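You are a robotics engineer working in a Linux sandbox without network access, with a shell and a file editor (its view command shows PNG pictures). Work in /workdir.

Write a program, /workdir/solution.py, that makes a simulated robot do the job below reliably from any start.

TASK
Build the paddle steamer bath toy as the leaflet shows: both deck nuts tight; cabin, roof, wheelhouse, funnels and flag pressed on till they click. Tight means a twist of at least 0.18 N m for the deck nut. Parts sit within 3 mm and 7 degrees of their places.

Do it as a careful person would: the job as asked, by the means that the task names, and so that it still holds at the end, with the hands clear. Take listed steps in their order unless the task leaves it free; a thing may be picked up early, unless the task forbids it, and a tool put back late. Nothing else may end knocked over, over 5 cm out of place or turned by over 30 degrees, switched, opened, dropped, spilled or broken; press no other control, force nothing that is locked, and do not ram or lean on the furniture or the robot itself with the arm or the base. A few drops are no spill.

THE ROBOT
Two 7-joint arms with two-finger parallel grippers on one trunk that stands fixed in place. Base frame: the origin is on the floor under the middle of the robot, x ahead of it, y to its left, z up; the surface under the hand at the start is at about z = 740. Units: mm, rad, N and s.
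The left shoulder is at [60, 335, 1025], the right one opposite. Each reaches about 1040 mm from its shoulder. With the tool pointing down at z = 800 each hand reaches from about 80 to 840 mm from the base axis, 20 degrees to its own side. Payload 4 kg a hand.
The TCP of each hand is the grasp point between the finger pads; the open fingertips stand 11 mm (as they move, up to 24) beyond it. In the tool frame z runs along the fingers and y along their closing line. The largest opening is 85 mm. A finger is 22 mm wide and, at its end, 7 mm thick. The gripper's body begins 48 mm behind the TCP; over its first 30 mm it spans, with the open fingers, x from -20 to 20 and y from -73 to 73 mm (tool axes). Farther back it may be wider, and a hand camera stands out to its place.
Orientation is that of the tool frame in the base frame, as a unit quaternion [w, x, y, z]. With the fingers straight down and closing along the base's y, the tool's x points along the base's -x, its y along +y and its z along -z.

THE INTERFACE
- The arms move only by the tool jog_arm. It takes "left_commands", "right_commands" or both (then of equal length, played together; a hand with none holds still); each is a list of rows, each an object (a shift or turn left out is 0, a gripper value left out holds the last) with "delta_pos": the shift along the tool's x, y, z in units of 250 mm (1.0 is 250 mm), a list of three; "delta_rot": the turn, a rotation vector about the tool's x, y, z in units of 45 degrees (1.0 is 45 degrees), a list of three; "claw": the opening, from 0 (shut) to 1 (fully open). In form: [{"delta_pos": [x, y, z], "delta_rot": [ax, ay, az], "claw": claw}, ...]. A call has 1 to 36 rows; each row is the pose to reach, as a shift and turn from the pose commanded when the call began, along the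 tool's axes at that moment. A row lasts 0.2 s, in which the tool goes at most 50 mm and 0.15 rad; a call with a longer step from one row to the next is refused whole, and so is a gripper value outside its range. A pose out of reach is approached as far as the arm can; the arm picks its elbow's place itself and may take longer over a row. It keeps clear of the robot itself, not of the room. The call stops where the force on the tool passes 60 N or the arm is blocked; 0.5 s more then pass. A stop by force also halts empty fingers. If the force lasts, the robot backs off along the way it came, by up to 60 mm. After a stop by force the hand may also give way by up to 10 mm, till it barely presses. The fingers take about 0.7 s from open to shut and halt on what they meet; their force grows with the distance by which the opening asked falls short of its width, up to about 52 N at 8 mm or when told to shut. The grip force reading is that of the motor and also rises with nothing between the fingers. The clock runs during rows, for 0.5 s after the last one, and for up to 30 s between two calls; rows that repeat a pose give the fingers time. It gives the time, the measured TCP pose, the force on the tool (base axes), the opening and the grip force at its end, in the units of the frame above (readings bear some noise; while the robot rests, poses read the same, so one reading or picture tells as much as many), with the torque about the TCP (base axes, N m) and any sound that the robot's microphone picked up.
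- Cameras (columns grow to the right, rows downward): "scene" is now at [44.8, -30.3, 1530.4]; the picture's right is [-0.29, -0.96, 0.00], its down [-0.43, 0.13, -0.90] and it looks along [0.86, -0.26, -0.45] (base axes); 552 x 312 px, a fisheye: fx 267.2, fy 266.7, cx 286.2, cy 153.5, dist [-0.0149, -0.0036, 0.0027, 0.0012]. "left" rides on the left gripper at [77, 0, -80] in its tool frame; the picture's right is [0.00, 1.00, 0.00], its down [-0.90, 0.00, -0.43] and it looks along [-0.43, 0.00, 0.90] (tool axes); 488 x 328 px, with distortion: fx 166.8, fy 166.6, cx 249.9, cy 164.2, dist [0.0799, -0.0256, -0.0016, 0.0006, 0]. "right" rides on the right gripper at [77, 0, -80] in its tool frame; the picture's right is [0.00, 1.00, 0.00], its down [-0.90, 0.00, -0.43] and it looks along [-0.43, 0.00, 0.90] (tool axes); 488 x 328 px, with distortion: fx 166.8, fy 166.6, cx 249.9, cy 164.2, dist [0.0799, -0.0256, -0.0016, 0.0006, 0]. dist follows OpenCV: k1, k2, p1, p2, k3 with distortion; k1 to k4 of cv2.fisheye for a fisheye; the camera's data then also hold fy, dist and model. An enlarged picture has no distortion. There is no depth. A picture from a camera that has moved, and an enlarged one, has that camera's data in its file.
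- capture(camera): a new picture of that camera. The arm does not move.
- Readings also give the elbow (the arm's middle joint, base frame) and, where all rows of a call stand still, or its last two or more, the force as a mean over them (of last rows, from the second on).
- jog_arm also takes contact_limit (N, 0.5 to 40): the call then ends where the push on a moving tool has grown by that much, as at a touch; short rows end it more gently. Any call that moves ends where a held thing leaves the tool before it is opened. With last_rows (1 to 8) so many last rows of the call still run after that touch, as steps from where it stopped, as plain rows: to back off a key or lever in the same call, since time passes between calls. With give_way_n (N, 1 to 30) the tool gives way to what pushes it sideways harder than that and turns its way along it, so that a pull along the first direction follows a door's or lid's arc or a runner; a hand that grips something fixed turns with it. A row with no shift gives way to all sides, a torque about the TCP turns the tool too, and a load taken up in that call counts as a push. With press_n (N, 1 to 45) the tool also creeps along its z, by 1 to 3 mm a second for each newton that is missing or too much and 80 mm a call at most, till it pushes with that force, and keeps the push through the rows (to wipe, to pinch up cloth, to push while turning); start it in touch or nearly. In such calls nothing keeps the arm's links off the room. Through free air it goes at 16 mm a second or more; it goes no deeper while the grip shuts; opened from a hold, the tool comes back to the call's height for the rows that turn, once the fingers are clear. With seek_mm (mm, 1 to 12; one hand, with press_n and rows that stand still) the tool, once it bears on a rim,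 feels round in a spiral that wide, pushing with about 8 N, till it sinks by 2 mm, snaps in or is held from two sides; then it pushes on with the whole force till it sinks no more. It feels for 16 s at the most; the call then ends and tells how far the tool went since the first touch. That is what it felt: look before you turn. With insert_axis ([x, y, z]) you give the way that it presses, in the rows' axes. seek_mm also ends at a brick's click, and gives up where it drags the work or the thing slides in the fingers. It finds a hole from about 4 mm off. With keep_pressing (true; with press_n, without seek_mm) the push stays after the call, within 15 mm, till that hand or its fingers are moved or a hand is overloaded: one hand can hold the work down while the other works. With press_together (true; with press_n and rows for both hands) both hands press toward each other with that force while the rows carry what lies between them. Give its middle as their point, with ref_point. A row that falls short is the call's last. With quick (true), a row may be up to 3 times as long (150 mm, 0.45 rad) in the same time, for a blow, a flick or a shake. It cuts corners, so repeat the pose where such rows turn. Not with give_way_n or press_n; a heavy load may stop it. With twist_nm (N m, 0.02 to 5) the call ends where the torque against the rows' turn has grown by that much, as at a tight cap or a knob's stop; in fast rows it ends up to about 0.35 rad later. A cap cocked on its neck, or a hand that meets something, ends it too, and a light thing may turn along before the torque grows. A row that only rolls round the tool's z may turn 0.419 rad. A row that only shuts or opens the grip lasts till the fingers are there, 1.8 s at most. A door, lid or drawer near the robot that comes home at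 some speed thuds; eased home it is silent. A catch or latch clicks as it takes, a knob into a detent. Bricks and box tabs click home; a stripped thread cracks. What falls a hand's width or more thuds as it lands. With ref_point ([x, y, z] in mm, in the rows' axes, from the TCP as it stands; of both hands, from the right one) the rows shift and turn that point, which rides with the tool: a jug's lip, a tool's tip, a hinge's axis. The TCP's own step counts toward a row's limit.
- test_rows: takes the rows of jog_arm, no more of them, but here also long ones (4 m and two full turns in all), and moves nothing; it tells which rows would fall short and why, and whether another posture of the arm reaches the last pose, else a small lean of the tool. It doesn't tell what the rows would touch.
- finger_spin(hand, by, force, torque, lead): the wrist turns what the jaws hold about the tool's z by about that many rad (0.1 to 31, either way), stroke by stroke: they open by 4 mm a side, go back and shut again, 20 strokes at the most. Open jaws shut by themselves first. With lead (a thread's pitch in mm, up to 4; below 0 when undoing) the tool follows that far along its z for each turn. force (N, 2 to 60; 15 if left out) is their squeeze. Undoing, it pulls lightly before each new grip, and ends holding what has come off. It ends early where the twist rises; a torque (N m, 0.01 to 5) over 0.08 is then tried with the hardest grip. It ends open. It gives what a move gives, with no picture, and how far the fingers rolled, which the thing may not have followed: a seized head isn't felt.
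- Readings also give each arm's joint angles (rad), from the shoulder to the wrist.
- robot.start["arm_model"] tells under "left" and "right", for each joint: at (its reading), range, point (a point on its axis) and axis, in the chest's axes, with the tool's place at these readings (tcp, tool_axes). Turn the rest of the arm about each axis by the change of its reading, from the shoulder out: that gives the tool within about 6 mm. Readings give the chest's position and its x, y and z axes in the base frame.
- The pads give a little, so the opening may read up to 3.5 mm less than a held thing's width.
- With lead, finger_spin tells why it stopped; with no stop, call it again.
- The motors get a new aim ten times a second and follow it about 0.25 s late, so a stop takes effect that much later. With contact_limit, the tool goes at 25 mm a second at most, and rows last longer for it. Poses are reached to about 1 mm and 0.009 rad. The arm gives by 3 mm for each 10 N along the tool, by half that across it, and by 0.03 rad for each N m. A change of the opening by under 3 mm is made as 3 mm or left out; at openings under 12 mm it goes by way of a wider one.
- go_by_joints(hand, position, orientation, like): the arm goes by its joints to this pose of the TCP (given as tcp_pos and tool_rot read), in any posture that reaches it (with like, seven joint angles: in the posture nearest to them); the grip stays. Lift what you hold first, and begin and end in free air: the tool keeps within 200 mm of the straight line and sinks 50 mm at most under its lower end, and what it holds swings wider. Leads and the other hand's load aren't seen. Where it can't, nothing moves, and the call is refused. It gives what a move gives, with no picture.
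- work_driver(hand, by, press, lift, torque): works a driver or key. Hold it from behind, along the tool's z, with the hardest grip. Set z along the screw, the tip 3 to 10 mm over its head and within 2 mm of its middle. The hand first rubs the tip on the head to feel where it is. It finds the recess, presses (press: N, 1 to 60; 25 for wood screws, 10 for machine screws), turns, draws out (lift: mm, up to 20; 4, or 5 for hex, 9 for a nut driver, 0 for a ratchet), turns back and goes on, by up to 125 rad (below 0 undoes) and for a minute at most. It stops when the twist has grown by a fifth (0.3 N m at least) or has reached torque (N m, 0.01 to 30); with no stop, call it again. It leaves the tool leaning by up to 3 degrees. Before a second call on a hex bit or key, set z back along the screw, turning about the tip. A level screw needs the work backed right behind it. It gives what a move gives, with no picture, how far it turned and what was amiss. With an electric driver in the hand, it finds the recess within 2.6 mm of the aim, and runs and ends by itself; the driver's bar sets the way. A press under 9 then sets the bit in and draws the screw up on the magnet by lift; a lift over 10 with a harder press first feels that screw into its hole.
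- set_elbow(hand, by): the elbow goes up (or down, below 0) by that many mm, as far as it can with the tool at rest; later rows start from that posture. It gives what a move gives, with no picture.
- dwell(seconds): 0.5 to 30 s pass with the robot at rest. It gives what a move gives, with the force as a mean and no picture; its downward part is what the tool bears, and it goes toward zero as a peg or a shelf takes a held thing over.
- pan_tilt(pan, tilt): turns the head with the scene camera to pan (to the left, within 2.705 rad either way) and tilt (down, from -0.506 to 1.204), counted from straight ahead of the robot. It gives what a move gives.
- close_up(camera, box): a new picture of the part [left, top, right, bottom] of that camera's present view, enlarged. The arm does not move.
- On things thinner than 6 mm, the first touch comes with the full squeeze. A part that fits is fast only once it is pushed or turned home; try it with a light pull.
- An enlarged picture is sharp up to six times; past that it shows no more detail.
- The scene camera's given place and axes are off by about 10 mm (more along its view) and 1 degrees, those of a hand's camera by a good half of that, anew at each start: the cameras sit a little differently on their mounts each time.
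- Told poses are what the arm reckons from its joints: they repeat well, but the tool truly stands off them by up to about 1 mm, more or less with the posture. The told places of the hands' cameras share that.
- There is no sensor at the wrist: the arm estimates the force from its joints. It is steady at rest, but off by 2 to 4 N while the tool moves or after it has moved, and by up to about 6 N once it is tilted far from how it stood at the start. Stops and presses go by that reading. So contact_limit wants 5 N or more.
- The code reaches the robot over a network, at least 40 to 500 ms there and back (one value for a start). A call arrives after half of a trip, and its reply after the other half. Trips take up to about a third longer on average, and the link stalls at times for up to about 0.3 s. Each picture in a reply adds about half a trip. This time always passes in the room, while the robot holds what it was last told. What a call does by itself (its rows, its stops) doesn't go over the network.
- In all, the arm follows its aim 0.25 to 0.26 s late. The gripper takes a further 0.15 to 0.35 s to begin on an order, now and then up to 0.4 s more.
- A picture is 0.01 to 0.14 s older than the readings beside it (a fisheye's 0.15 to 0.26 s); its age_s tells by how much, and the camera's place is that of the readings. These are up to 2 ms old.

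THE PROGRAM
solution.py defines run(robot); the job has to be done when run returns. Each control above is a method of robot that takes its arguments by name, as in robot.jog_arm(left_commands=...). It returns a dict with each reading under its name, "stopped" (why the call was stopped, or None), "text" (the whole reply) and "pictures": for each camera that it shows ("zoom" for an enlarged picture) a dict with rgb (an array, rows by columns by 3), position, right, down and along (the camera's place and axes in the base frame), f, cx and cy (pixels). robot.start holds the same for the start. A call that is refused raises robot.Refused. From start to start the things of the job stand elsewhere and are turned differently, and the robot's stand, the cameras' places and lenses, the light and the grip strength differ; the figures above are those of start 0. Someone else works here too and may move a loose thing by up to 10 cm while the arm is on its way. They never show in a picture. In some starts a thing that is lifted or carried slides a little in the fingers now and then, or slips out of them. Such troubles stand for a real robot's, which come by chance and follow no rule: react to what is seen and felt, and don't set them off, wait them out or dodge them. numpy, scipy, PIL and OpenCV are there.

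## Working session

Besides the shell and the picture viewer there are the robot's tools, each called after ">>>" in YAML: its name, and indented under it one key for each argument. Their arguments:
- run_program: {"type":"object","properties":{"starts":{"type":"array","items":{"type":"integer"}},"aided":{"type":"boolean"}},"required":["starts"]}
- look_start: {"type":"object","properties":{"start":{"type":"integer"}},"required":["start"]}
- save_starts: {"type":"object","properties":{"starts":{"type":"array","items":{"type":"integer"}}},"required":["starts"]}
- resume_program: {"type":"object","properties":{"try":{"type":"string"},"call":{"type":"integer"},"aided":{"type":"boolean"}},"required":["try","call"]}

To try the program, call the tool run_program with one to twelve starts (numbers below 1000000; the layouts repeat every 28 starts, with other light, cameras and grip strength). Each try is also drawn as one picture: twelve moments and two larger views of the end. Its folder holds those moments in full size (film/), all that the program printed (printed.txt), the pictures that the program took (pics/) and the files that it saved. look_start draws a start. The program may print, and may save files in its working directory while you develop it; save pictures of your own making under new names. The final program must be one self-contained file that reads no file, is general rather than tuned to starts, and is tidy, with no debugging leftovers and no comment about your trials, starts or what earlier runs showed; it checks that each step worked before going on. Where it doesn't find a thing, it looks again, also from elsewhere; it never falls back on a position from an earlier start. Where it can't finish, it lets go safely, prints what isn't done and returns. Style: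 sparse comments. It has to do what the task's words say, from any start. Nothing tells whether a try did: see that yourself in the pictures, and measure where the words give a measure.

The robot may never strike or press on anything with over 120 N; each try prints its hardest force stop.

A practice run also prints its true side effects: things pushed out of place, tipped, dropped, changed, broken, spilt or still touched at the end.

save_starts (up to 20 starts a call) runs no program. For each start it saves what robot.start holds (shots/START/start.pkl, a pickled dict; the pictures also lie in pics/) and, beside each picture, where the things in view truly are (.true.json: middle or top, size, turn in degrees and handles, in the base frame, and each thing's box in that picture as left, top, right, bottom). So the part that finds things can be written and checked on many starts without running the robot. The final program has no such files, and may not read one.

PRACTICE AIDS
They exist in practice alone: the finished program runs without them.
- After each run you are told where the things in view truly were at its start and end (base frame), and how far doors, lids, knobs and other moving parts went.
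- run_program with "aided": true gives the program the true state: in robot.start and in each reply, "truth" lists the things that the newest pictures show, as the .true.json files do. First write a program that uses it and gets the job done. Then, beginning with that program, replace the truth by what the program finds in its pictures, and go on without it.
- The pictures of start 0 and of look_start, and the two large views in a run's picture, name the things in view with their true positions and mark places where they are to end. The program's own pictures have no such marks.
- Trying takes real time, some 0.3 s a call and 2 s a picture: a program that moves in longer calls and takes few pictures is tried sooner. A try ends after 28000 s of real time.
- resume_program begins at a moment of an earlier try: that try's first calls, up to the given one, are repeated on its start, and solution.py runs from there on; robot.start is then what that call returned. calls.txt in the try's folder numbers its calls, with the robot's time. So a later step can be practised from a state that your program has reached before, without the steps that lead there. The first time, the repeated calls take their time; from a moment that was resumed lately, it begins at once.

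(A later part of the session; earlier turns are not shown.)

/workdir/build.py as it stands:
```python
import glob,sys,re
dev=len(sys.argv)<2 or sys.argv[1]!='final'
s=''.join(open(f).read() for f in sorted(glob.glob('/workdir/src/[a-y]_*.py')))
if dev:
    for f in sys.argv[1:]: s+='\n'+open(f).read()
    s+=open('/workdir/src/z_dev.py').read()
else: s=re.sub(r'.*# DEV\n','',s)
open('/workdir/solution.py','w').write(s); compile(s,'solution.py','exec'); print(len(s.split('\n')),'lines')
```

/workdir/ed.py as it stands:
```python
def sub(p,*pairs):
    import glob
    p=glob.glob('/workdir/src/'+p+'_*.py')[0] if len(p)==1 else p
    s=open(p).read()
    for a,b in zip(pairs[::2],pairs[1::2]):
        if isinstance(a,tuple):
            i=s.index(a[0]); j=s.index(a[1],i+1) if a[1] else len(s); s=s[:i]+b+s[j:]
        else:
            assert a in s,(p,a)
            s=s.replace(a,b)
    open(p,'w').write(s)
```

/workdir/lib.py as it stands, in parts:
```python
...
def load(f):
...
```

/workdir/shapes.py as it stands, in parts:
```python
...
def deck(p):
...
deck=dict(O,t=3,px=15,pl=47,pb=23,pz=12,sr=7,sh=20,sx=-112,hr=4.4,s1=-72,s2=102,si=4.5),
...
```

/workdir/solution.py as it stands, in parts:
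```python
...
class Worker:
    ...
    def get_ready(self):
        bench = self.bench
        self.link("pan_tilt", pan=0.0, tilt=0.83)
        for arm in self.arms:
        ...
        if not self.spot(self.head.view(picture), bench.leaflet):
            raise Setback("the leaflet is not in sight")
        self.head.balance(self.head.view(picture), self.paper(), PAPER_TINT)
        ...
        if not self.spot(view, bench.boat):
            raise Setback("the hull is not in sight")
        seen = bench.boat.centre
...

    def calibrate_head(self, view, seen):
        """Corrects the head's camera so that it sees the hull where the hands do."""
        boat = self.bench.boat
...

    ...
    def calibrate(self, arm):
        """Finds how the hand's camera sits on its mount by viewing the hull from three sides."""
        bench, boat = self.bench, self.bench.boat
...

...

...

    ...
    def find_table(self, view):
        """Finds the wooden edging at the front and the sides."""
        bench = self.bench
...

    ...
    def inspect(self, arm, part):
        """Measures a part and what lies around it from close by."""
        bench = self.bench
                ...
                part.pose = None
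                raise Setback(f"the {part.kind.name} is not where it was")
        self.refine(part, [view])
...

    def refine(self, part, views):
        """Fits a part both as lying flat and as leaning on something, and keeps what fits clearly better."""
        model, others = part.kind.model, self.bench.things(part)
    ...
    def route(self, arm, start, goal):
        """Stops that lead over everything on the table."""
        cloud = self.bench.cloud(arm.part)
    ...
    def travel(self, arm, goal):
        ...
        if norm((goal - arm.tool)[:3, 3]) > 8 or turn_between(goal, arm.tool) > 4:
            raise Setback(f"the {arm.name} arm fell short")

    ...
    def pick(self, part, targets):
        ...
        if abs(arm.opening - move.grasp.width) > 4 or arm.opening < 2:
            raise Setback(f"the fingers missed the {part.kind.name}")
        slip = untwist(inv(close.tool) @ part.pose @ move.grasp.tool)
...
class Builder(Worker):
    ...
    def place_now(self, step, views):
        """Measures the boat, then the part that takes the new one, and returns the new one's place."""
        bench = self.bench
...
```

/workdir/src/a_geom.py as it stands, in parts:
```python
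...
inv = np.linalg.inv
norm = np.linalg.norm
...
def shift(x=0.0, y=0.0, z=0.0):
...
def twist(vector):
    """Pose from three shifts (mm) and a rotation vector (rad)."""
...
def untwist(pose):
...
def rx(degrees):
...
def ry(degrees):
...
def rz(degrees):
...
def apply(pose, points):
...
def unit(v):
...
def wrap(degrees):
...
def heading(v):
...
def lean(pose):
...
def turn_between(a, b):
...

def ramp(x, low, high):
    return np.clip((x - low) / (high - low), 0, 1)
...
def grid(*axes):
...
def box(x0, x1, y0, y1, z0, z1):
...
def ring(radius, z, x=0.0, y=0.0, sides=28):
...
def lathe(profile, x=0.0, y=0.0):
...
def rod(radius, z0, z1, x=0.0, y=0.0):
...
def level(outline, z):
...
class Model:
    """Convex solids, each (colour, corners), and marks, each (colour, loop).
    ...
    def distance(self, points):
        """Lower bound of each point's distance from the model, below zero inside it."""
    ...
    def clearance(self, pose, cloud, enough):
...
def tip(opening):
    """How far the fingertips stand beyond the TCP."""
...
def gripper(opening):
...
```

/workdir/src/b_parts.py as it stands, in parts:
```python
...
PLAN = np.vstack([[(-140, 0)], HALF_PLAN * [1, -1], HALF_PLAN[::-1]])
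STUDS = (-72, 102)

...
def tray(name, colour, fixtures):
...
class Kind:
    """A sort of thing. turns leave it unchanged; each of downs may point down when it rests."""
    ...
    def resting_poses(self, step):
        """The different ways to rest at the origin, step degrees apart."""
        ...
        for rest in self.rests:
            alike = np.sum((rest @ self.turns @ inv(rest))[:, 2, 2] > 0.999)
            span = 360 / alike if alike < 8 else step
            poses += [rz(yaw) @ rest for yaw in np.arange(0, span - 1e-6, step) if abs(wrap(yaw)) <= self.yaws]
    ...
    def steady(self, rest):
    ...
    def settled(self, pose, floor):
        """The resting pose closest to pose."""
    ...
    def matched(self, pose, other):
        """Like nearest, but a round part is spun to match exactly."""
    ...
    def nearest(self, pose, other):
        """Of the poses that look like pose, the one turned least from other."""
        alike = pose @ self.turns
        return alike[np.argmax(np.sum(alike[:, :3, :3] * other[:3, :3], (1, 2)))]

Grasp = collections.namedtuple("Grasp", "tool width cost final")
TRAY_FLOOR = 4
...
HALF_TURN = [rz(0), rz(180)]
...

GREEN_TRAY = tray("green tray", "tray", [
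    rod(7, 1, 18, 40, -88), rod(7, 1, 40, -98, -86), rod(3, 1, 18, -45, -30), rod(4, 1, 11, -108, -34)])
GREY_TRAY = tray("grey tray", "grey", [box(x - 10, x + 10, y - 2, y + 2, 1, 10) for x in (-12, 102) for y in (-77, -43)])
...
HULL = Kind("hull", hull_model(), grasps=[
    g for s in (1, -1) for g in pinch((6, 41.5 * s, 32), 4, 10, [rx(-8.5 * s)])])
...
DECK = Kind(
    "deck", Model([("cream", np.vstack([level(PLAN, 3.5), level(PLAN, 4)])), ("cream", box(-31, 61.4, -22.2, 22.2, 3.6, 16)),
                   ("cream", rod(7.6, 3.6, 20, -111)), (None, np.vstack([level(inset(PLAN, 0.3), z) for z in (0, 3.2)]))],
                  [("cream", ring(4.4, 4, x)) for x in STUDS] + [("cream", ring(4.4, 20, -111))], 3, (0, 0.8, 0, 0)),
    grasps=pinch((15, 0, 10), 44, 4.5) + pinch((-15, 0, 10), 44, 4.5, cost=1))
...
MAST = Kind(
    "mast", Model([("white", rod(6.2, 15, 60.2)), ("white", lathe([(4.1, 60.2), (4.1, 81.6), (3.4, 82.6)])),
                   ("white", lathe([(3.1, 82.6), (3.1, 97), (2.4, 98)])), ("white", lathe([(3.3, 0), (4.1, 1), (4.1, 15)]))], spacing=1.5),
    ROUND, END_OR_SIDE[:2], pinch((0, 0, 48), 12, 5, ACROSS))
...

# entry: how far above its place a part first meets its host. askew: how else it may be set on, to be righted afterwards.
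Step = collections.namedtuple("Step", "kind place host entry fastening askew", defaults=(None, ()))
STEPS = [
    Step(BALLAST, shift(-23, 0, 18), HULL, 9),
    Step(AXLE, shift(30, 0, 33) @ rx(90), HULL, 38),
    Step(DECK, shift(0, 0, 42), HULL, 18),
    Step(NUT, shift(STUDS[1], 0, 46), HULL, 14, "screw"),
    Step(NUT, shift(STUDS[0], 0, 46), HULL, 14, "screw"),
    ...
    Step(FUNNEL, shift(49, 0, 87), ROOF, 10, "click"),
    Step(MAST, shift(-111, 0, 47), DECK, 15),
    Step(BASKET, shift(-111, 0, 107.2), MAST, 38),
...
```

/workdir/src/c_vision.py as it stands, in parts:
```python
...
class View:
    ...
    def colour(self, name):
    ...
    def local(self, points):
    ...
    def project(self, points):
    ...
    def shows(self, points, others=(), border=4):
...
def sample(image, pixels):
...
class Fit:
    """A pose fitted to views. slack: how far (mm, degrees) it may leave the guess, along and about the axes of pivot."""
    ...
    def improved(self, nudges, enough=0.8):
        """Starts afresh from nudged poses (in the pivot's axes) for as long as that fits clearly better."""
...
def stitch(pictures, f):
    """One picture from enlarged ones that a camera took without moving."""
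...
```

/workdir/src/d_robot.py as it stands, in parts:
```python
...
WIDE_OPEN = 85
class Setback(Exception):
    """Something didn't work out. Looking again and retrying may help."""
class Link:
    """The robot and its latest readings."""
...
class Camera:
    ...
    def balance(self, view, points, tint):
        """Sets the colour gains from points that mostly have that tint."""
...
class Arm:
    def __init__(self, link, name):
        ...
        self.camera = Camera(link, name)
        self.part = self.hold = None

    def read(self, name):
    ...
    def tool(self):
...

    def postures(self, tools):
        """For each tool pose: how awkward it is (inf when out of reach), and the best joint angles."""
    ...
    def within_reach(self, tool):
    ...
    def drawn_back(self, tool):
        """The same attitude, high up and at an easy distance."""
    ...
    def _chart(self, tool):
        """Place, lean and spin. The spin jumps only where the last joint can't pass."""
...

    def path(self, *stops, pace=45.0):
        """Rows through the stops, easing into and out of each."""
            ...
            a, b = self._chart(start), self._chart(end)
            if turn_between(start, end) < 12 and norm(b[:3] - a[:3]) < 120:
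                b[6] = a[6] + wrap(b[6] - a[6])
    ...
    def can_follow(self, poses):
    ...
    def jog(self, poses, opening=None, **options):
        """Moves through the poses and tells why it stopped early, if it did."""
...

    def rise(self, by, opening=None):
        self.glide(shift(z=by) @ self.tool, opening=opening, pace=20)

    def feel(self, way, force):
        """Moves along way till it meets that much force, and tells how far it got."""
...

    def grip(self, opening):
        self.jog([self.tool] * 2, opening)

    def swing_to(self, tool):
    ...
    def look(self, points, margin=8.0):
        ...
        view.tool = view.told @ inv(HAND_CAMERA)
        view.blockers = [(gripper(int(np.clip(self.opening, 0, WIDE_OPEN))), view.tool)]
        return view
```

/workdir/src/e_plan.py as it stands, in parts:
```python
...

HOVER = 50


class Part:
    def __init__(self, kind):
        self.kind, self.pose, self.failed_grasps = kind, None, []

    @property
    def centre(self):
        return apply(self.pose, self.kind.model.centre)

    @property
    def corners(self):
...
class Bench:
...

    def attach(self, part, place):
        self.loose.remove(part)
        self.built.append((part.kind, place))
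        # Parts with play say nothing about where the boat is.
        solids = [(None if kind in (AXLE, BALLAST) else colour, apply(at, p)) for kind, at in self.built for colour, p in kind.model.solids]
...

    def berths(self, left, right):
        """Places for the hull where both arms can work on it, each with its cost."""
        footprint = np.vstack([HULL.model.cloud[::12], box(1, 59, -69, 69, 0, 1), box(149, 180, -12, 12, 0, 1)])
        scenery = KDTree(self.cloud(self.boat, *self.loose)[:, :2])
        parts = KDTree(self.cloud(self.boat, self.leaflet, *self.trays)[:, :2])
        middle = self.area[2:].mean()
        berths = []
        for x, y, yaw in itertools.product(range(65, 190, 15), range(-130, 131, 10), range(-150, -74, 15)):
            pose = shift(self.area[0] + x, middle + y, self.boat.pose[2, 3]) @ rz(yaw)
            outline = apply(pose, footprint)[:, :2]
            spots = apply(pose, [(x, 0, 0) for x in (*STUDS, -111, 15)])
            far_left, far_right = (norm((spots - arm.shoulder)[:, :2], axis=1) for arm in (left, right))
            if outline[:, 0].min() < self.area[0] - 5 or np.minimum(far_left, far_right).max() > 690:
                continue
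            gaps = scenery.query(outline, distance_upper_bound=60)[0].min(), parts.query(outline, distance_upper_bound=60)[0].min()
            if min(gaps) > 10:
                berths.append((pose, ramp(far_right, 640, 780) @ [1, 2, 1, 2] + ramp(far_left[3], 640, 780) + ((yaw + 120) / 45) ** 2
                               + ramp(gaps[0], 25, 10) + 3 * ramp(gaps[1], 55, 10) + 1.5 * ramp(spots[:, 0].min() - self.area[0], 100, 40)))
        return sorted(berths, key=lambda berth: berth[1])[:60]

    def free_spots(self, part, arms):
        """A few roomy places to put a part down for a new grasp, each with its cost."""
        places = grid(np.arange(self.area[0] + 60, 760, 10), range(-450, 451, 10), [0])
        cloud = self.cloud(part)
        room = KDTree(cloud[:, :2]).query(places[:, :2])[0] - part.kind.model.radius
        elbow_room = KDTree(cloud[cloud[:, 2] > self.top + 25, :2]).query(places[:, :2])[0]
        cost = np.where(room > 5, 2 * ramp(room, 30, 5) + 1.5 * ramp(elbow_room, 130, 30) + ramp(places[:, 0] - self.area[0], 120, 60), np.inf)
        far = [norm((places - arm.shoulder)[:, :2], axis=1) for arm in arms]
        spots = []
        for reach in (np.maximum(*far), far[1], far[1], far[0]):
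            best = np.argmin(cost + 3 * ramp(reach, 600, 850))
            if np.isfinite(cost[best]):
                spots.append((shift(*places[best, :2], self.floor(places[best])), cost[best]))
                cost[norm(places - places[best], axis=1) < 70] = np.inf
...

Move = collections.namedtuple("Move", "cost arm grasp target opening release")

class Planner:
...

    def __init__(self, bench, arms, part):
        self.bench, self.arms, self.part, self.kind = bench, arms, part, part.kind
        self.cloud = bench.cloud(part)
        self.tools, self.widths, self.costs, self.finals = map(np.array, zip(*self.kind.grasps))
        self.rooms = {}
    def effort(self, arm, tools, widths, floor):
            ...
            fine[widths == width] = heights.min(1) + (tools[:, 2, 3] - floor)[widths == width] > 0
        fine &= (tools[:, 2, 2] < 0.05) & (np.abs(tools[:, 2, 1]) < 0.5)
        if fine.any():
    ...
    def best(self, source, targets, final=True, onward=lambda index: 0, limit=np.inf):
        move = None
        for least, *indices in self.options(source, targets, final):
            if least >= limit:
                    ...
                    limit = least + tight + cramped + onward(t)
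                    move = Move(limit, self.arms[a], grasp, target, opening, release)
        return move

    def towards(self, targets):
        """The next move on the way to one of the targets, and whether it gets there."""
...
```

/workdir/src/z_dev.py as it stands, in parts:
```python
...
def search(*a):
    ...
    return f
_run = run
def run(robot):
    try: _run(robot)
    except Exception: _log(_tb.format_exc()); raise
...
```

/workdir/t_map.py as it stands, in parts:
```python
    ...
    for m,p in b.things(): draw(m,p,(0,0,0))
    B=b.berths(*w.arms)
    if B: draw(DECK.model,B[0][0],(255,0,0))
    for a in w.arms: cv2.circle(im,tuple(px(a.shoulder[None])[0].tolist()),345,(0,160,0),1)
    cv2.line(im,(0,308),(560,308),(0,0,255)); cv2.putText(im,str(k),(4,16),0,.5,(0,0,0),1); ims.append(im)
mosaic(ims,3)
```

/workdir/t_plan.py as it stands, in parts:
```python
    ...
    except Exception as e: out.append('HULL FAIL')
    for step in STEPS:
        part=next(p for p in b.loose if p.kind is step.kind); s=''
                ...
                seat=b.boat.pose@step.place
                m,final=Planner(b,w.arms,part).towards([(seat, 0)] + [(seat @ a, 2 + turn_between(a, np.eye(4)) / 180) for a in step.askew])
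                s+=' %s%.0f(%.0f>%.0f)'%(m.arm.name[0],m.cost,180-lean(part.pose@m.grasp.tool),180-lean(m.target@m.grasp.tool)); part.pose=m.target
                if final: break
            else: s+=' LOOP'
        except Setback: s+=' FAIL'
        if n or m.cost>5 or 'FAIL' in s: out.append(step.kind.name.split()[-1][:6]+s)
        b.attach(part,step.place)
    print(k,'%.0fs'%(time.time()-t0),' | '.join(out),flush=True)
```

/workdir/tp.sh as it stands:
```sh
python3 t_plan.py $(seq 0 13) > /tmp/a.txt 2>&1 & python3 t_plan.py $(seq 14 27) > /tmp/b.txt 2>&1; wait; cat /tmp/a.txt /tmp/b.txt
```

```bash
cd /workdir && cat > exp/torque.py <<'EOF'
def run(robot):
    robot.start.setdefault("pictures", {}).update(left=0, right=0)
    link = Link(robot); arm = Arm(link, "right")
    note([k for k in robot.start if "right" in k])
    def state():
        r = link("capture", camera="right")
        tr = r.get("truth") or []
        if isinstance(tr, dict): tr = tr.get("things", tr)
        return [t.get("yaw") for t in tr if isinstance(t, dict) and ("hull" in t["name"] or "nut" in t["name"] and t["centre"][2] > 780)]
    for press, nm in [(0, .04), (0, .08), (10, .08), (10, .12), (10, .16), (20, .16), (20, .2), (20, .25), (30, .25), (30, .3), (30, .35), (40, .35), (40, .4), (40, .5)]:
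        a = state(); arm.grip(0); t0 = arm.tool
        s = arm.jog([arm.tool] * 8 + [arm.tool @ rz(0.6 * i) for i in range(1, 26)], twist_nm=nm, **(dict(press_n=press) if press else {}))
        b = state(); note("press", press, "nm", nm, (s or "no stop")[:18], a, b, "tool", inv(t0) @ arm.tool)
        back = wrap(-120 - b[0])
        if back > 4: arm.jog([arm.tool @ rz(-back * min(i, 12) / 12) for i in range(1, 15)])
        arm.grip(36); arm.glide(shift(z=8) @ arm.tool, shift(z=814.4 - arm.tool[2, 3]) @ arm.tool, pace=6)
EOF
python3 build.py exp/torque.py
```

```text
1542 lines
```

>>> resume_program:
  try: "014_start35"
  call: 160
  aided: true

```text
start 35: the program ran to its end; ended at 748 s after 97 calls; force stops 0; side effects: steamer deck is still touched; picture: runs/017_start35/film.png
truly, at the start (base frame, mm): steamer hull middle [676.0, 31.0, 770.0], turned 178.0 degrees; ballast block middle [583.0, 174.0, 753.0], turned 72.0 degrees; paddle wheel axle middle [728.0, 278.0, 773.0], turned -87.0 degrees; steamer deck middle [676.0, 387.0, 754.0], turned 3.0 degrees; steamer mast middle [725.0, -398.0, 793.0], turned -90.0 degrees; lookout basket middle [590.0, -311.0, 751.0], turned 160.0 degrees; steamer rudder middle [598.0, -396.0, 771.0], turned 0.0 degrees; deck nut middle [577.0, -228.0, 752.0], turned -90.0 degrees; deck nut middle [582.0, -145.0, 748.0], turned 34.0 degrees; steamer cabin middle [788.0, -258.0, 762.0], turned -90.0 degrees; cabin roof middle [705.0, -258.0, 754.0], turned -90.0 degrees; steamer wheelhouse middle [793.0, -370.0, 757.0], turned -90.0 degrees; steamer funnel middle [674.0, -368.0, 755.0], turned 65.0 degrees; steamer funnel middle [625.0, -207.0, 755.0], turned 88.0 degrees; mast flag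 middle [642.0, -152.0, 744.0], turned 89.0 degrees; green toy tray middle [685.0, -310.0, 760.0], turned -90.0 degrees
truly, at the end (base frame, mm): steamer hull middle [656.0, 33.0, 770.0], turned -122.0 degrees; paddle wheel axle middle [645.0, 15.0, 773.0], turned -122.0 degrees; steamer deck middle [661.0, 41.0, 792.0], turned -122.0 degrees; steamer mast middle [725.0, -398.0, 793.0], turned -90.0 degrees; lookout basket middle [590.0, -311.0, 751.0], turned 160.0 degrees; steamer rudder middle [598.0, -396.0, 771.0], turned 0.0 degrees; deck nut middle [577.0, -228.0, 752.0], turned -90.0 degrees; deck nut middle [607.0, -46.0, 795.0], turned -12.0 degrees; steamer cabin middle [788.0, -258.0, 762.0], turned -90.0 degrees; cabin roof middle [705.0, -258.0, 754.0], turned -90.0 degrees; steamer wheelhouse middle [793.0, -370.0, 757.0], turned -90.0 degrees; steamer funnel middle [674.0, -368.0, 755.0], turned 65.0 degrees; steamer funnel middle [625.0, -207.0, 755.0], turned 88.0 degrees; mast flag middle [642.0, -152.0, 744.0], turned 89.0 degrees; green toy tray middle [685.0, -310.0, 760.0], turned -90.0 degrees; paddle steamer leaflet middle [959.0, 61.0, 873.0], turned -91.0 degrees
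```

```bash
cd /workdir && grep -v "^  c" runs/017_start35/log.txt | head -30 | cut -c1-260; grep "twist" runs/017_start35/log.txt | cut -c1-90; grep -i "sound\|crack" runs/017_start35/log.txt | head -3
```

```text
#-1 [right_tcp_pos right_tool_rot right_wrist_force right_mean force right_ft_torque right_opening right_gripper_force right_joint angles right_elbow]
#-1 press 0 nm 0.04 stopped in row 12  [-134.0 -21.0] [-135.0 -23.0] tool <-0.1 0.1 0.1 r 0.3 0.0 1.7>
#-1 press 0 nm 0.08 stopped in row 26  [-132.0 -8.00] [-134.0 -18.00] tool <0.3 0.3 -0.0 r 0.3 -0.2 9.6>
#-1 press 10 nm 0.08 stopped in row 18  [-133.0 -4.00] [-133.0 -9.00] tool <0.2 -0.1 0.1 r 0.2 -0.0 5.0>
#-1 press 10 nm 0.12 stopped in row 33  [-132.0 4.00] [-132.0 -11.00] tool <0.3 0.2 0.1 r 0.3 0.2 14.4>
#-1 press 10 nm 0.16 no stop [-132.0 1.00] [-132.0 -14.00] tool <0.3 0.2 -0.0 r 0.4 0.1 14.7>
#-1 press 20 nm 0.16 stopped in row 26  [-132.0 -2.00] [-132.0 -12.00] tool <-0.1 0.8 0.2 r 0.1 0.0 9.8>
#-1 press 20 nm 0.20 no stop [-132.0 0.00] [-132.0 -15.00] tool <0.5 0.2 0.2 r 0.4 0.2 14.7>
#-1 press 20 nm 0.25 stopped in row 21  [-132.0 -5.00] [-133.0 -12.00] tool <0.1 -0.0 -0.0 r -0.1 0.1 6.8>
#-1 press 30 nm 0.25 stopped in row 19  [-130.0 1.00] [-130.0 -11.00] tool <2.5 -0.7 2.2 r 0.5 0.3 5.4>
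#-1 press 30 nm 0.30 no stop [-129.0 -1.00] [-129.0 -16.00] tool <2.7 -1.0 0.2 r 0.2 0.2 14.5>
#-1 press 30 nm 0.35 no stop [-129.0 -9.00] [-139.0 -23.0] tool <7.1 -3.6 0.2 r -0.1 0.5 14.3>
#-1 press 40 nm 0.35 stopped in row 11  [-123.0 -5.00] [-123.0 -5.00] tool <6.1 -2.6 -0.1 r 0.0 0.5 0.5>
#-1 press 40 nm 0.40 stopped in row 30  [-123.0 -5.00] [-130.0 -17.00] tool <8.4 -3.7 3.8 r -0.2 0.6 12.1>
#-1 press 40 nm 0.50 no stop [-120.0 -7.00] [-130.0 -21.0] tool <7.6 -2.9 4.1 r -0.5 0.6 14.1>
cpu 2
  c3 jog r twist_n=0.04 570.2 -63.1 814.4 F 1 -0 1 o 26.9 54 stopped in row 12 (right hand
  c10 jog r twist_n=0.08 570.5 -63.3 814.4 F 1 1 2 o 26.9 55 stopped in row 26 (right hand
  c17 jog r twist_n=0.08 press_n=10 570.7 -63.5 814.5 F 0 1 2 o 26.9 54 stopped in row 18 
  c24 jog r twist_n=0.12 press_n=10 571.4 -63.5 814.0 F 1 1 0 o 26.9 55 stopped in row 33 
  c31 jog r twist_n=0.16 press_n=10 571.9 -63.9 814.3 F -1 -2 11 o 26.9 55 
  c38 jog r twist_n=0.16 press_n=20 572.2 -63.2 810.8 F -1 -1 0 o 26.9 54 stopped in row 2
  c45 jog r twist_n=0.20 press_n=20 573.4 -62.2 813.5 F -4 -3 19 o 26.9 54 
  c52 jog r twist_n=0.25 press_n=20 574.7 -61.2 811.0 F -1 -0 0 o 26.2 55 stopped in row 2
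  c59 jog r twist_n=0.25 press_n=30 578.4 -60.0 812.0 F -0 1 2 o 25.6 55 stopped in row 19
  c66 jog r twist_n=0.30 press_n=30 581.3 -59.1 814.0 F -7 -6 30 o 25.6 54 
  c73 jog r twist_n=0.35 press_n=30 588.5 -56.3 811.0 F 0 -0 30 o 25.6 55 
  c80 jog r twist_n=0.35 press_n=40 593.3 -54.5 811.2 F -1 -1 3 o 25.6 55 stopped in row 1
  c86 jog r twist_n=0.40 press_n=40 601.5 -51.5 811.1 F 1 0 1 o 25.6 55 stopped in row 30 
  c93 jog r twist_n=0.50 press_n=40 610.0 -49.2 811.4 F -2 -2 41 o 25.6 54 
```

```bash
cd /workdir
cat > exp/torque.py <<'EOF'
def run(robot):
    robot.start.setdefault("pictures", {}).update(left=0, right=0)
    link = Link(robot); arm = Arm(link, "right"); left = Arm(link, "left")
    def state():
        r = link("capture", camera="right")
        tr = r.get("truth") or []
        if isinstance(tr, dict): tr = tr.get("things", tr)
        return [(t["centre"], t.get("yaw")) for t in tr if isinstance(t, dict) and ("hull" in t["name"] or "nut" in t["name"] and t["centre"][2] > 780)]
    def tz(n=12):
        return np.mean([link("dwell", seconds=0.5)["right_ft_torque"][2] for _ in range(n)])
    goal = shift(671.6, 124.5, 802) @ rz(-55) @ ry(-20) @ rz(90) @ rx(180) @ shift(z=-24)
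    note(left.postures(goal[None]))
    left.swing_to(left.drawn_back(goal)); left.glide(shift(z=60) @ goal, shift(z=12) @ goal, opening=0)
    left.feel([0, 0, -16], 7)
    left.jog([left.tool] * 8, press_n=15, keep_pressing=True, insert_axis=(-left.tool[2, :3]).tolist())
    note(state())
    for _ in range(3):
        r = link("finger_spin", hand="right", by=22, force=20, torque=0.25, lead=1.25); note(state(), left.read("wrist_force"), r["time"])
        if "twist" in r["text"]: break
    note("free", tz(), arm.read("joint angles"))
    for nm in (.1, .15, .2, .25, .3, .35, .4, .5, .6):
        arm.grip(0); a = state(); t0 = arm.tool
        s = arm.jog([arm.tool] * 2 + [arm.tool @ rz(i) for i in range(1, 35)], twist_nm=nm)
        note("nm", nm, (s or "no stop")[:18], a[1:], state(), "tool", inv(t0) @ arm.tool, "tz", tz(), left.read("wrist_force"))
        arm.grip(36)
    arm.rise(50); left.rise(50); note(state())
EOF
python3 build.py exp/torque.py
```

```text
1552 lines
```

>>> resume_program:
  try: "014_start35"
  call: 151
  aided: true

```text
start 35: the program ran to its end; ended at 723 s after 179 calls; force stops 0; side effects: none; picture: runs/018_start35/film.png
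truly, at the start (base frame, mm): steamer hull middle [676.0, 31.0, 770.0], turned 178.0 degrees; ballast block middle [583.0, 174.0, 753.0], turned 72.0 degrees; paddle wheel axle middle [728.0, 278.0, 773.0], turned -87.0 degrees; steamer deck middle [676.0, 387.0, 754.0], turned 3.0 degrees; steamer mast middle [725.0, -398.0, 793.0], turned -90.0 degrees; lookout basket middle [590.0, -311.0, 751.0], turned 160.0 degrees; steamer rudder middle [598.0, -396.0, 771.0], turned 0.0 degrees; deck nut middle [577.0, -228.0, 752.0], turned -90.0 degrees; deck nut middle [582.0, -145.0, 748.0], turned 34.0 degrees; steamer cabin middle [788.0, -258.0, 762.0], turned -90.0 degrees; cabin roof middle [705.0, -258.0, 754.0], turned -90.0 degrees; steamer wheelhouse middle [793.0, -370.0, 757.0], turned -90.0 degrees; steamer funnel middle [674.0, -368.0, 755.0], turned 65.0 degrees; steamer funnel middle [625.0, -207.0, 755.0], turned 88.0 degrees; mast flag middle [642.0, -152.0, 744.0], turned 89.0 degrees; green toy tray middle [685.0, -310.0, 760.0], turned -90.0 degrees
truly, at the end (base frame, mm): steamer hull middle [608.0, 24.0, 770.0], turned -121.0 degrees; ballast block middle [624.0, 51.0, 758.0], turned -121.0 degrees; paddle wheel axle middle [597.0, 5.0, 773.0], turned -121.0 degrees; steamer deck middle [612.0, 31.0, 792.0], turned -122.0 degrees; steamer mast middle [725.0, -398.0, 793.0], turned -90.0 degrees; lookout basket middle [590.0, -311.0, 751.0], turned 160.0 degrees; steamer rudder middle [598.0, -396.0, 771.0], turned 0.0 degrees; deck nut middle [577.0, -228.0, 752.0], turned -90.0 degrees; deck nut middle [559.0, -56.0, 795.0], turned -80.0 degrees; steamer cabin middle [788.0, -258.0, 762.0], turned -90.0 degrees; cabin roof middle [705.0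, -258.0, 754.0], turned -90.0 degrees; steamer wheelhouse middle [793.0, -370.0, 757.0], turned -90.0 degrees; steamer funnel middle [674.0, -368.0, 755.0], turned 65.0 degrees; steamer funnel middle [625.0, -207.0, 755.0], turned 88.0 degrees; mast flag middle [642.0, -152.0, 744.0], turned 89.0 degrees; grey toy tray middle [680.0, 336.0, 745.0], turned -87.0 degrees
```

```bash
cd /workdir && grep -v "dwe r" runs/018_start35/log.txt | grep -v " jog r " | cut -c1-260; grep -i "sound\|crack" runs/018_start35/log.txt | head -3
```

```text
#-1 [[0.00] [[0.07 0.84 -0.23 1.41 -0.10 0.65 -0.74]]]
  c1 go_ l 542.3 156.9 1019.8 F -1 2 -0 o 84.8 0 
  c2 jog l 666.7 131.2 837.1 F 0 0 1 o 0.0 37 
  c3 jog l contact=7 667.3 130.8 825.0 F -2 0 6 o 0.0 36 
  c4 jog l press_n=15 keep_pr=True 667.6 130.8 824.5 F -5 2 16 o 0.0 36 
#-1 [[[612.0 22.0 770.0] -119.0] [[566.0 -61.0 802.0] -11.00]]
  c6 fin r by=22 force=20 torque=0.25 lead=1.25 566.2 -60.2 819.3 F 0 1 1 o 38.7 0 fingers rolled: 13.788 | strokes: 5
#-1 [[[613.0 21.0 770.0] -120.0] [[567.0 -61.0 800.0] -83.0]] [-3.00 1.50 14.50] 373.1
  c8 fin r by=22 force=20 torque=0.25 lead=1.25 566.2 -60.3 816.2 F 2 0 1 o 39.7 0 fingers rolled: 12.566 | strokes: 5
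#-1 [[[613.0 21.0 770.0] -120.0] [[566.0 -60.0 797.0] -86.0]] [-1.90 0.80 14.60] 433.4
  c10 fin r by=22 force=20 torque=0.25 lead=1.25 564.5 -59.4 814.2 F 1 1 1 o 38.7 0 fingers rolled: 11.31 | strokes: 7 | stopped: the twist at the wrist rose to the torque asked for
#-1 [[[611.0 22.0 770.0] -121.0] [[563.0 -58.0 795.0] -44.0]] [-1.60 1.40 15.60] 512.2
#-1 free 0.08 [0.58 0.85 0.18 1.34 -0.19 0.97 -1.09]
#-1 nm 0.10 stopped in row 5 ( [[[563.0 -58.0 795.0] -44.0]] [[[611.0 22.0 770.0] -121.0] [[562.0 -58.0 795.0] -44.0]] tool <-0.1 0.1 0.0 r 0.0 0.0 0.6> tz 0.12 [-1.80 1.30 15.30]
#-1 nm 0.15 stopped in row 4 ( [[[562.0 -58.0 795.0] -44.0]] [[[611.0 22.0 770.0] -121.0] [[562.0 -58.0 795.0] -44.0]] tool <-0.1 0.1 -0.1 r 0.0 0.0 0.5> tz 0.10 [-1.50 1.40 15.10]
#-1 nm 0.20 stopped in row 5 ( [[[562.0 -58.0 795.0] -44.0]] [[[610.0 23.0 770.0] -122.0] [[561.0 -57.0 795.0] -44.0]] tool <-0.7 0.1 0.0 r 0.0 0.1 0.6> tz 0.13 [-2.30 1.40 15.80]
#-1 nm 0.25 stopped in row 5 ( [[[561.0 -57.0 795.0] -44.0]] [[[610.0 23.0 770.0] -122.0] [[560.0 -57.0 795.0] -45.0]] tool <-0.2 0.1 0.1 r 0.1 -0.0 0.6> tz 0.12 [-2.20 1.60 15.90]
#-1 nm 0.30 stopped in row 5 ( [[[560.0 -57.0 795.0] -45.0]] [[[609.0 23.0 770.0] -122.0] [[559.0 -57.0 795.0] -45.0]] tool <-0.8 0.2 0.2 r 0.0 0.0 0.5> tz 0.10 [-1.60 1.50 15.40]
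#-1 nm 0.35 stopped in row 7 ( [[[559.0 -57.0 795.0] -45.0]] [[[609.0 23.0 770.0] -122.0] [[558.0 -56.0 795.0] -48.0]] tool <-0.4 0.3 0.0 r -0.1 -0.0 3.5> tz 0.05 [-2.20 1.20 15.70]
#-1 nm 0.40 no stop [[[558.0 -56.0 795.0] -48.0]] [[[609.0 24.0 770.0] -123.0] [[559.0 -55.0 795.0] -79.0]] tool <-1.0 1.3 0.1 h 32.8 0.3 55.2> tz 0.33 [-0.30 2.20 15.40]
#-1 nm 0.50 stopped in row 5 ( [[[560.0 -55.0 795.0] -80.0]] [[[610.0 24.0 770.0] -122.0] [[559.0 -55.0 795.0] -81.0]] tool <-0.4 0.6 0.1 r 0.1 0.1 1.0> tz 0.18 [-0.30 1.90 14.90]
#-1 nm 0.60 stopped in row 5 ( [[[559.0 -55.0 795.0] -81.0]] [[[609.0 24.0 770.0] -123.0] [[559.0 -55.0 795.0] -82.0]] tool <0.0 0.4 -0.1 r -0.1 0.1 0.8> tz 0.13 [-0.70 2.10 15.10]
  c178 jog l 667.9 131.5 863.1 F -1 1 -0 o 0.0 36 
#-1 [[[608.0 24.0 770.0] -121.0] [[559.0 -56.0 795.0] -80.0]]
cpu 3
```

```bash
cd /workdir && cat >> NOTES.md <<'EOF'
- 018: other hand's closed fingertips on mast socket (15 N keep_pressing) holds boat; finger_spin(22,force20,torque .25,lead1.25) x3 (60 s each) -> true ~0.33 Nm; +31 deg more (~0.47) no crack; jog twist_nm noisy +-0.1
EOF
python3 - <<'EOF'
from ed import sub
sub('a','''def ramp(x''','''def about(point, pose):
    return shift(*point) @ pose @ inv(shift(*point))


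def alike(a, b, mm, degrees):
    return norm((a - b)[:3, 3]) < mm and turn_between(a, b) < degrees


def ramp(x''')
sub('b','''            alike = np.sum((rest @ self.turns @ inv(rest))[:, 2, 2] > 0.999)
            span = 360 / alike if alike < 8 else step''','''            folds = np.sum((rest @ self.turns @ inv(rest))[:, 2, 2] > 0.999)
            span = 360 / folds if folds < 8 else step''',
'''        alike = pose @ self.turns
        return alike[np.argmax(np.sum(alike[:, :3, :3]''','''        poses = pose @ self.turns
        return poses[np.argmax(np.sum(poses[:, :3, :3]''',
'''GREEN_TRAY = tray("green tray", "tray", [
    rod(7, 1, 18, 40, -88),''','''MAST_HOLDER = (40, -88)
GREEN_TRAY = tray("green tray", "tray", [
    rod(7, 1, 18, *MAST_HOLDER),''',
'''
# entry:''','''SPOT = Kind("spot to press on", Model([("white", box(-1, 1, -1, 1, -3, -1))]), grasps=[
    Grasp(turn @ ry(tilt) @ shift(-9 * bool(tilt)) @ rx(180) @ flip @ shift(z=-tip(0)), 0, 0, True)
    for turn in ROUND for tilt in range(0, 41, 10) for flip in HALF_TURN])

# entry:''')
sub('d','''        self.part = self.hold = None
''','''        self.part = self.hold = self.way_back = self.other = None
        self.steadying = False
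''',
'if turn_between(start, end) < 12 and norm(b[:3] - a[:3]) < 120:','if alike(start, end, 120, 12):',
('    def rise(self','    def feel'),'''    def rise(self, by):
        self.ease_off()
        self.glide(shift(z=by) @ self.tool, pace=20)

''',
'''    def grip(self, opening):
''','''    def _pressing_way(self):
        """Down, and a little towards the shoulder, since the arm gives outwards under load."""
        return unit(np.r_[0.2 * unit((self.shoulder - self.tool[:3, 3])[:2]), -1])

    def press(self, force, **options):
        way = [0, 0, -1] if "seek_mm" in options else self._pressing_way()
        self.jog([self.tool] * 10, press_n=force, insert_axis=(way @ self.tool[:3, :3]).tolist(), **options)

    def ease_off(self):
        for _ in range(3):
            push = self.read("wrist_force")[2]
            if push > 7:
                self.jog([shift(*-0.65 * push * share * self._pressing_way()) @ self.tool for share in (0.3, 0.7, 1, 1)])

    def grip(self, opening):
''',
'''    def postures(self''','''    @property
    def shape(self):
        return gripper(int(np.clip(self.opening, 0, WIDE_OPEN)))

    def postures(self''',
'[(gripper(int(np.clip(self.opening, 0, WIDE_OPEN))), view.tool)]','[(self.shape, view.tool), (self.other.shape, self.other.tool)]')
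sub('e','''        self.kind, self.pose, self.failed_grasps = kind, None, []
''','''        self.kind, self.pose, self.failed_grasps = kind, None, []
        # Once the part is on the boat: where it belongs, and whether it has clicked or is tight.
        self.seat, self.fast = None, False
''',
'''    def attach(self''','''    def move_boat(self, pose):
        change, self.boat.pose = pose @ inv(self.boat.pose), pose
        for part in self.loose:
            if part.seat is not None:
                part.pose, part.seat = change @ part.pose, change @ part.seat

    def attach(self''',
'''        self.built.append((part.kind, place))
''','''        self.built.insert(0 if part.kind is DECK else len(self.built), (part.kind, place))
''',
('    def berths(self','        room = KDTree'),'''    def berths(self, left, right):
        """Places for the hull where each arm can work on its end, each with its cost."""
        scenery = KDTree(self.cloud(self.boat, *self.loose)[:, :2])
        middle = self.area[2:].mean()
        berths = []
        for x, y, yaw in itertools.product(range(65, 190, 15), range(-130, 131, 10), range(-150, -74, 15)):
            pose = shift(self.area[0] + x, middle + y, self.boat.pose[2, 3]) @ rz(yaw)
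            outline = apply(pose, FOOTPRINT.cloud)[:, :2]
            spots = apply(pose, [(x, 0, 0) for x in (MAST_X, *STUDS, 15)])
            far_left, far_right = (norm((spots - arm.shoulder)[:, :2], axis=1) for arm in (left, right))
            if outline[:, 0].min() < self.area[0] - 5 or max(*far_left[:2], far_right[2], min(far_left[3], far_right[3])) > 685:
                continue
            gap = scenery.query(outline, distance_upper_bound=30)[0].min()
            if gap > 10:
                gaps = np.array([*self.gaps(pose).values(), 60])
                berths.append((pose, ramp(far_right, 640, 780) @ [1, 1, 2, 2] + ramp(far_left[3], 640, 780) + ((yaw + 120) / 45) ** 2
                               + ramp(gap, 25, 10) + 3 * ramp(gaps.min(), 55, 10) + 3 * np.sum(gaps < BERTH_GAP)
                               + 1.5 * ramp(spots[:, 0].min() - self.area[0], 100, 40)))
        if not berths:
            raise Setback("there is no room for the hull")
        return sorted(berths, key=lambda berth: berth[1])[:60]

    def gaps(self, berth):
        return {p: FOOTPRINT.clearance(berth, apply(p.pose, p.kind.model.cloud[::5]), 60) for p in self.loose if p.pose is not None}

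    def in_the_way(self, berth):
        return [part for part, gap in self.gaps(berth).items() if gap < BERTH_GAP]

    def free_spots(self, part, arms, berth):
        """A few roomy places off the berth to put a part down, each with its cost."""
        places = grid(np.arange(self.area[0] + 60, 760, 10), range(-450, 451, 10), [0])
        cloud = np.vstack([self.cloud(part), apply(berth, FOOTPRINT.cloud)])
''',
'HOVER = 50\n','''HOVER, BERTH_GAP = 50, 12
FOOTPRINT = Model([(None, p) for p in (np.vstack([level(PLAN, 0), level(PLAN, 60)]), box(1, 59, -69, 69, 0, 60),
                                       box(135, 180, -12, 12, 0, 60))], spacing=9)
''',
'"cost arm grasp target opening release"','"cost arm grasp target opening release final"',
'''    def __init__(self, bench, arms, part):
        self.bench, self.arms, self.part, self.kind = bench, arms, part, part.kind
        self.cloud = bench.cloud(part)
''','''    def __init__(self, bench, arms, part, most_slant=93, keep_off=()):
        self.bench, self.arms, self.part, self.kind, self.most_slant = bench, arms, part, part.kind, most_slant
        self.cloud = np.vstack([bench.cloud(part), *keep_off])
''',
'(tools[:, 2, 2] < 0.05)','(tools[:, 2, 2] < -np.cos(np.radians(self.most_slant)))',
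'grasp, target, opening, release)','grasp, target, opening, release, final)',
('    def towards(self',None),'''    def required(self, move):
        if not move:
            raise Setback(f"there is no clear way to the {self.kind.name}")
        return move

    def straight_to(self, target):
        return self.required(self.best(self.part.pose, [(target, 0)]))

    def stages(self, berth):
        return [(spot @ rest, 3 + cost) for spot, cost in self.bench.free_spots(self.part, self.arms, berth)
                for rest in self.kind.resting_poses(45) if self.kind.steady(rest)]

    def off(self, berth):
        return self.required(self.best(self.part.pose, self.stages(berth), False))

    def towards(self, targets):
        """The move to one of the targets, or to a stop on the way that allows a better grasp."""
        direct = self.best(self.part.pose, targets)
        if direct and direct.cost < 8 or self.kind is HULL:
            return self.required(direct)
        stages = self.stages(self.bench.boat.pose)

        @functools.cache
        def onward(index):
            move = self.best(stages[index][0], targets)
            return move.cost if move else 20 + lean(stages[index][0] @ inv(targets[0][0])) / 10

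        return self.required(self.best(self.part.pose, stages, False, onward, direct.cost if direct else np.inf) or direct)
''',
'''        for least, *indices in self.options(source, targets, final):''','''        for least, *indices in self.options(source, targets, final) if targets else ():''')
sub('b','STUDS = (-72, 102)','STUDS, MAST_X = (-72, 102), -111','20, -111)','20, MAST_X)','shift(-111, ','shift(MAST_X, ')
EOF
cat > src/f_work.py <<'EOF'


# ---------------------------------------------------------------- looking and carrying

FAINT_FIT, FAIR_FIT, SURE_FIT = 0.2, 0.4, 0.55
TABLE_TINT, PAPER_TINT = (1.0, 1.04, 0.96), (1.02, 1.0, 0.98)


class Worker:
    def __init__(self, robot):
        self.link = Link(robot)
        self.arms = left, right = Arm(self.link, "left"), Arm(self.link, "right")
        left.other, right.other = right, left
        self.head = Camera(self.link, "scene")
        self.glances = itertools.cycle([(0.0, 0.83), (0.1, 0.8), (-0.1, 0.86)])
        self.bench = Bench()

    def get_ready(self):
        """Calibrates the three cameras on the hull and finds everything on the table."""
        bench = self.bench = Bench()
        pan, tilt = next(self.glances)
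        self.link("pan_tilt", pan=pan, tilt=tilt)
        for arm in self.arms:
            arm.swing_to(arm.parking)
        picture = self.panorama()
        self.head.balance(self.head.view(picture), grid(range(540, 860, 10), range(-560, 561, 10), [bench.top]), TABLE_TINT)
        if not self.spot(self.head.view(picture), bench.leaflet, FAINT_FIT):
            raise Setback("the leaflet is not in sight")
        paper = apply(bench.leaflet.pose @ ry(30), grid([0], range(-180, 181, 12), range(20, 101, 10)))
        self.head.balance(self.head.view(picture), paper, PAPER_TINT)
        if not self.spot(self.head.view(picture), bench.boat, FAINT_FIT):
            raise Setback("the hull is not in sight")
        seen = bench.boat.pose
        for arm in self.arms[::-1]:
            self.calibrate(arm)
        picture = self.panorama()
        self.calibrate_head(self.head.view(picture), seen)
        self.find_table(self.head.view(picture))
        self.take_stock(self.head.view(picture))
        self.find([part for part in bench.loose if part.pose is None])

    def panorama(self):
        for arm in self.arms:
            self.park(arm)
        lens = self.head.lens
        return stitch([self.head.picture(np.array([lens["cx"] + aside, lens["cy"]]), np.array([60, 60])) for aside in (0, -108, 108)], 1150)

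    @staticmethod
    def vantage(arm, point, spin=0):
        facing = shift(*point) @ rz(heading(point - arm.shoulder))
        return arm.within_reach(facing @ shift(-95 + abs(spin) / 2, 0, 130) @ ry(-18) @ rz(spin * arm.side) @ rx(180))

    def calibrate(self, arm):
        """Finds how the hand's camera sits on its mount by viewing the hull from three sides."""
        bench, boat = self.bench, self.bench.boat
        sights = []
        for spin in (80, 0, -80):
            self.travel(arm, self.vantage(arm, boat.centre, spin))
            if not sights:
                table = grid(boat.centre[0] + np.arange(-150, 150, 8), boat.centre[1] + np.arange(-150, 150, 8), [bench.top])
                arm.camera.balance(arm.look(table), table[HULL.model.distance(apply(inv(boat.pose), table)) > 50], TABLE_TINT)
            view = arm.look(boat.corners, 20 if sights else 45)
            if not self.spot(view, boat, FAINT_FIT, boat.centre, 150):
                raise Setback("the hull is not where it was")
            fit = Fit(HULL.model, boat.pose, [view], (10, 10, 25, 2, 2, 2), 14, pivot=view.pose)
            sights.append((view.told, inv(view.pose) @ fit.pose))
        corners = box(-140, 140, -45, 45, 0, 60)

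        def misfit(v):
            hull = apply(shift(*v[6:9]) @ rz(v[9]), corners)
            errors = [apply(told @ twist(v) @ seen, corners) - hull for told, seen in sights]
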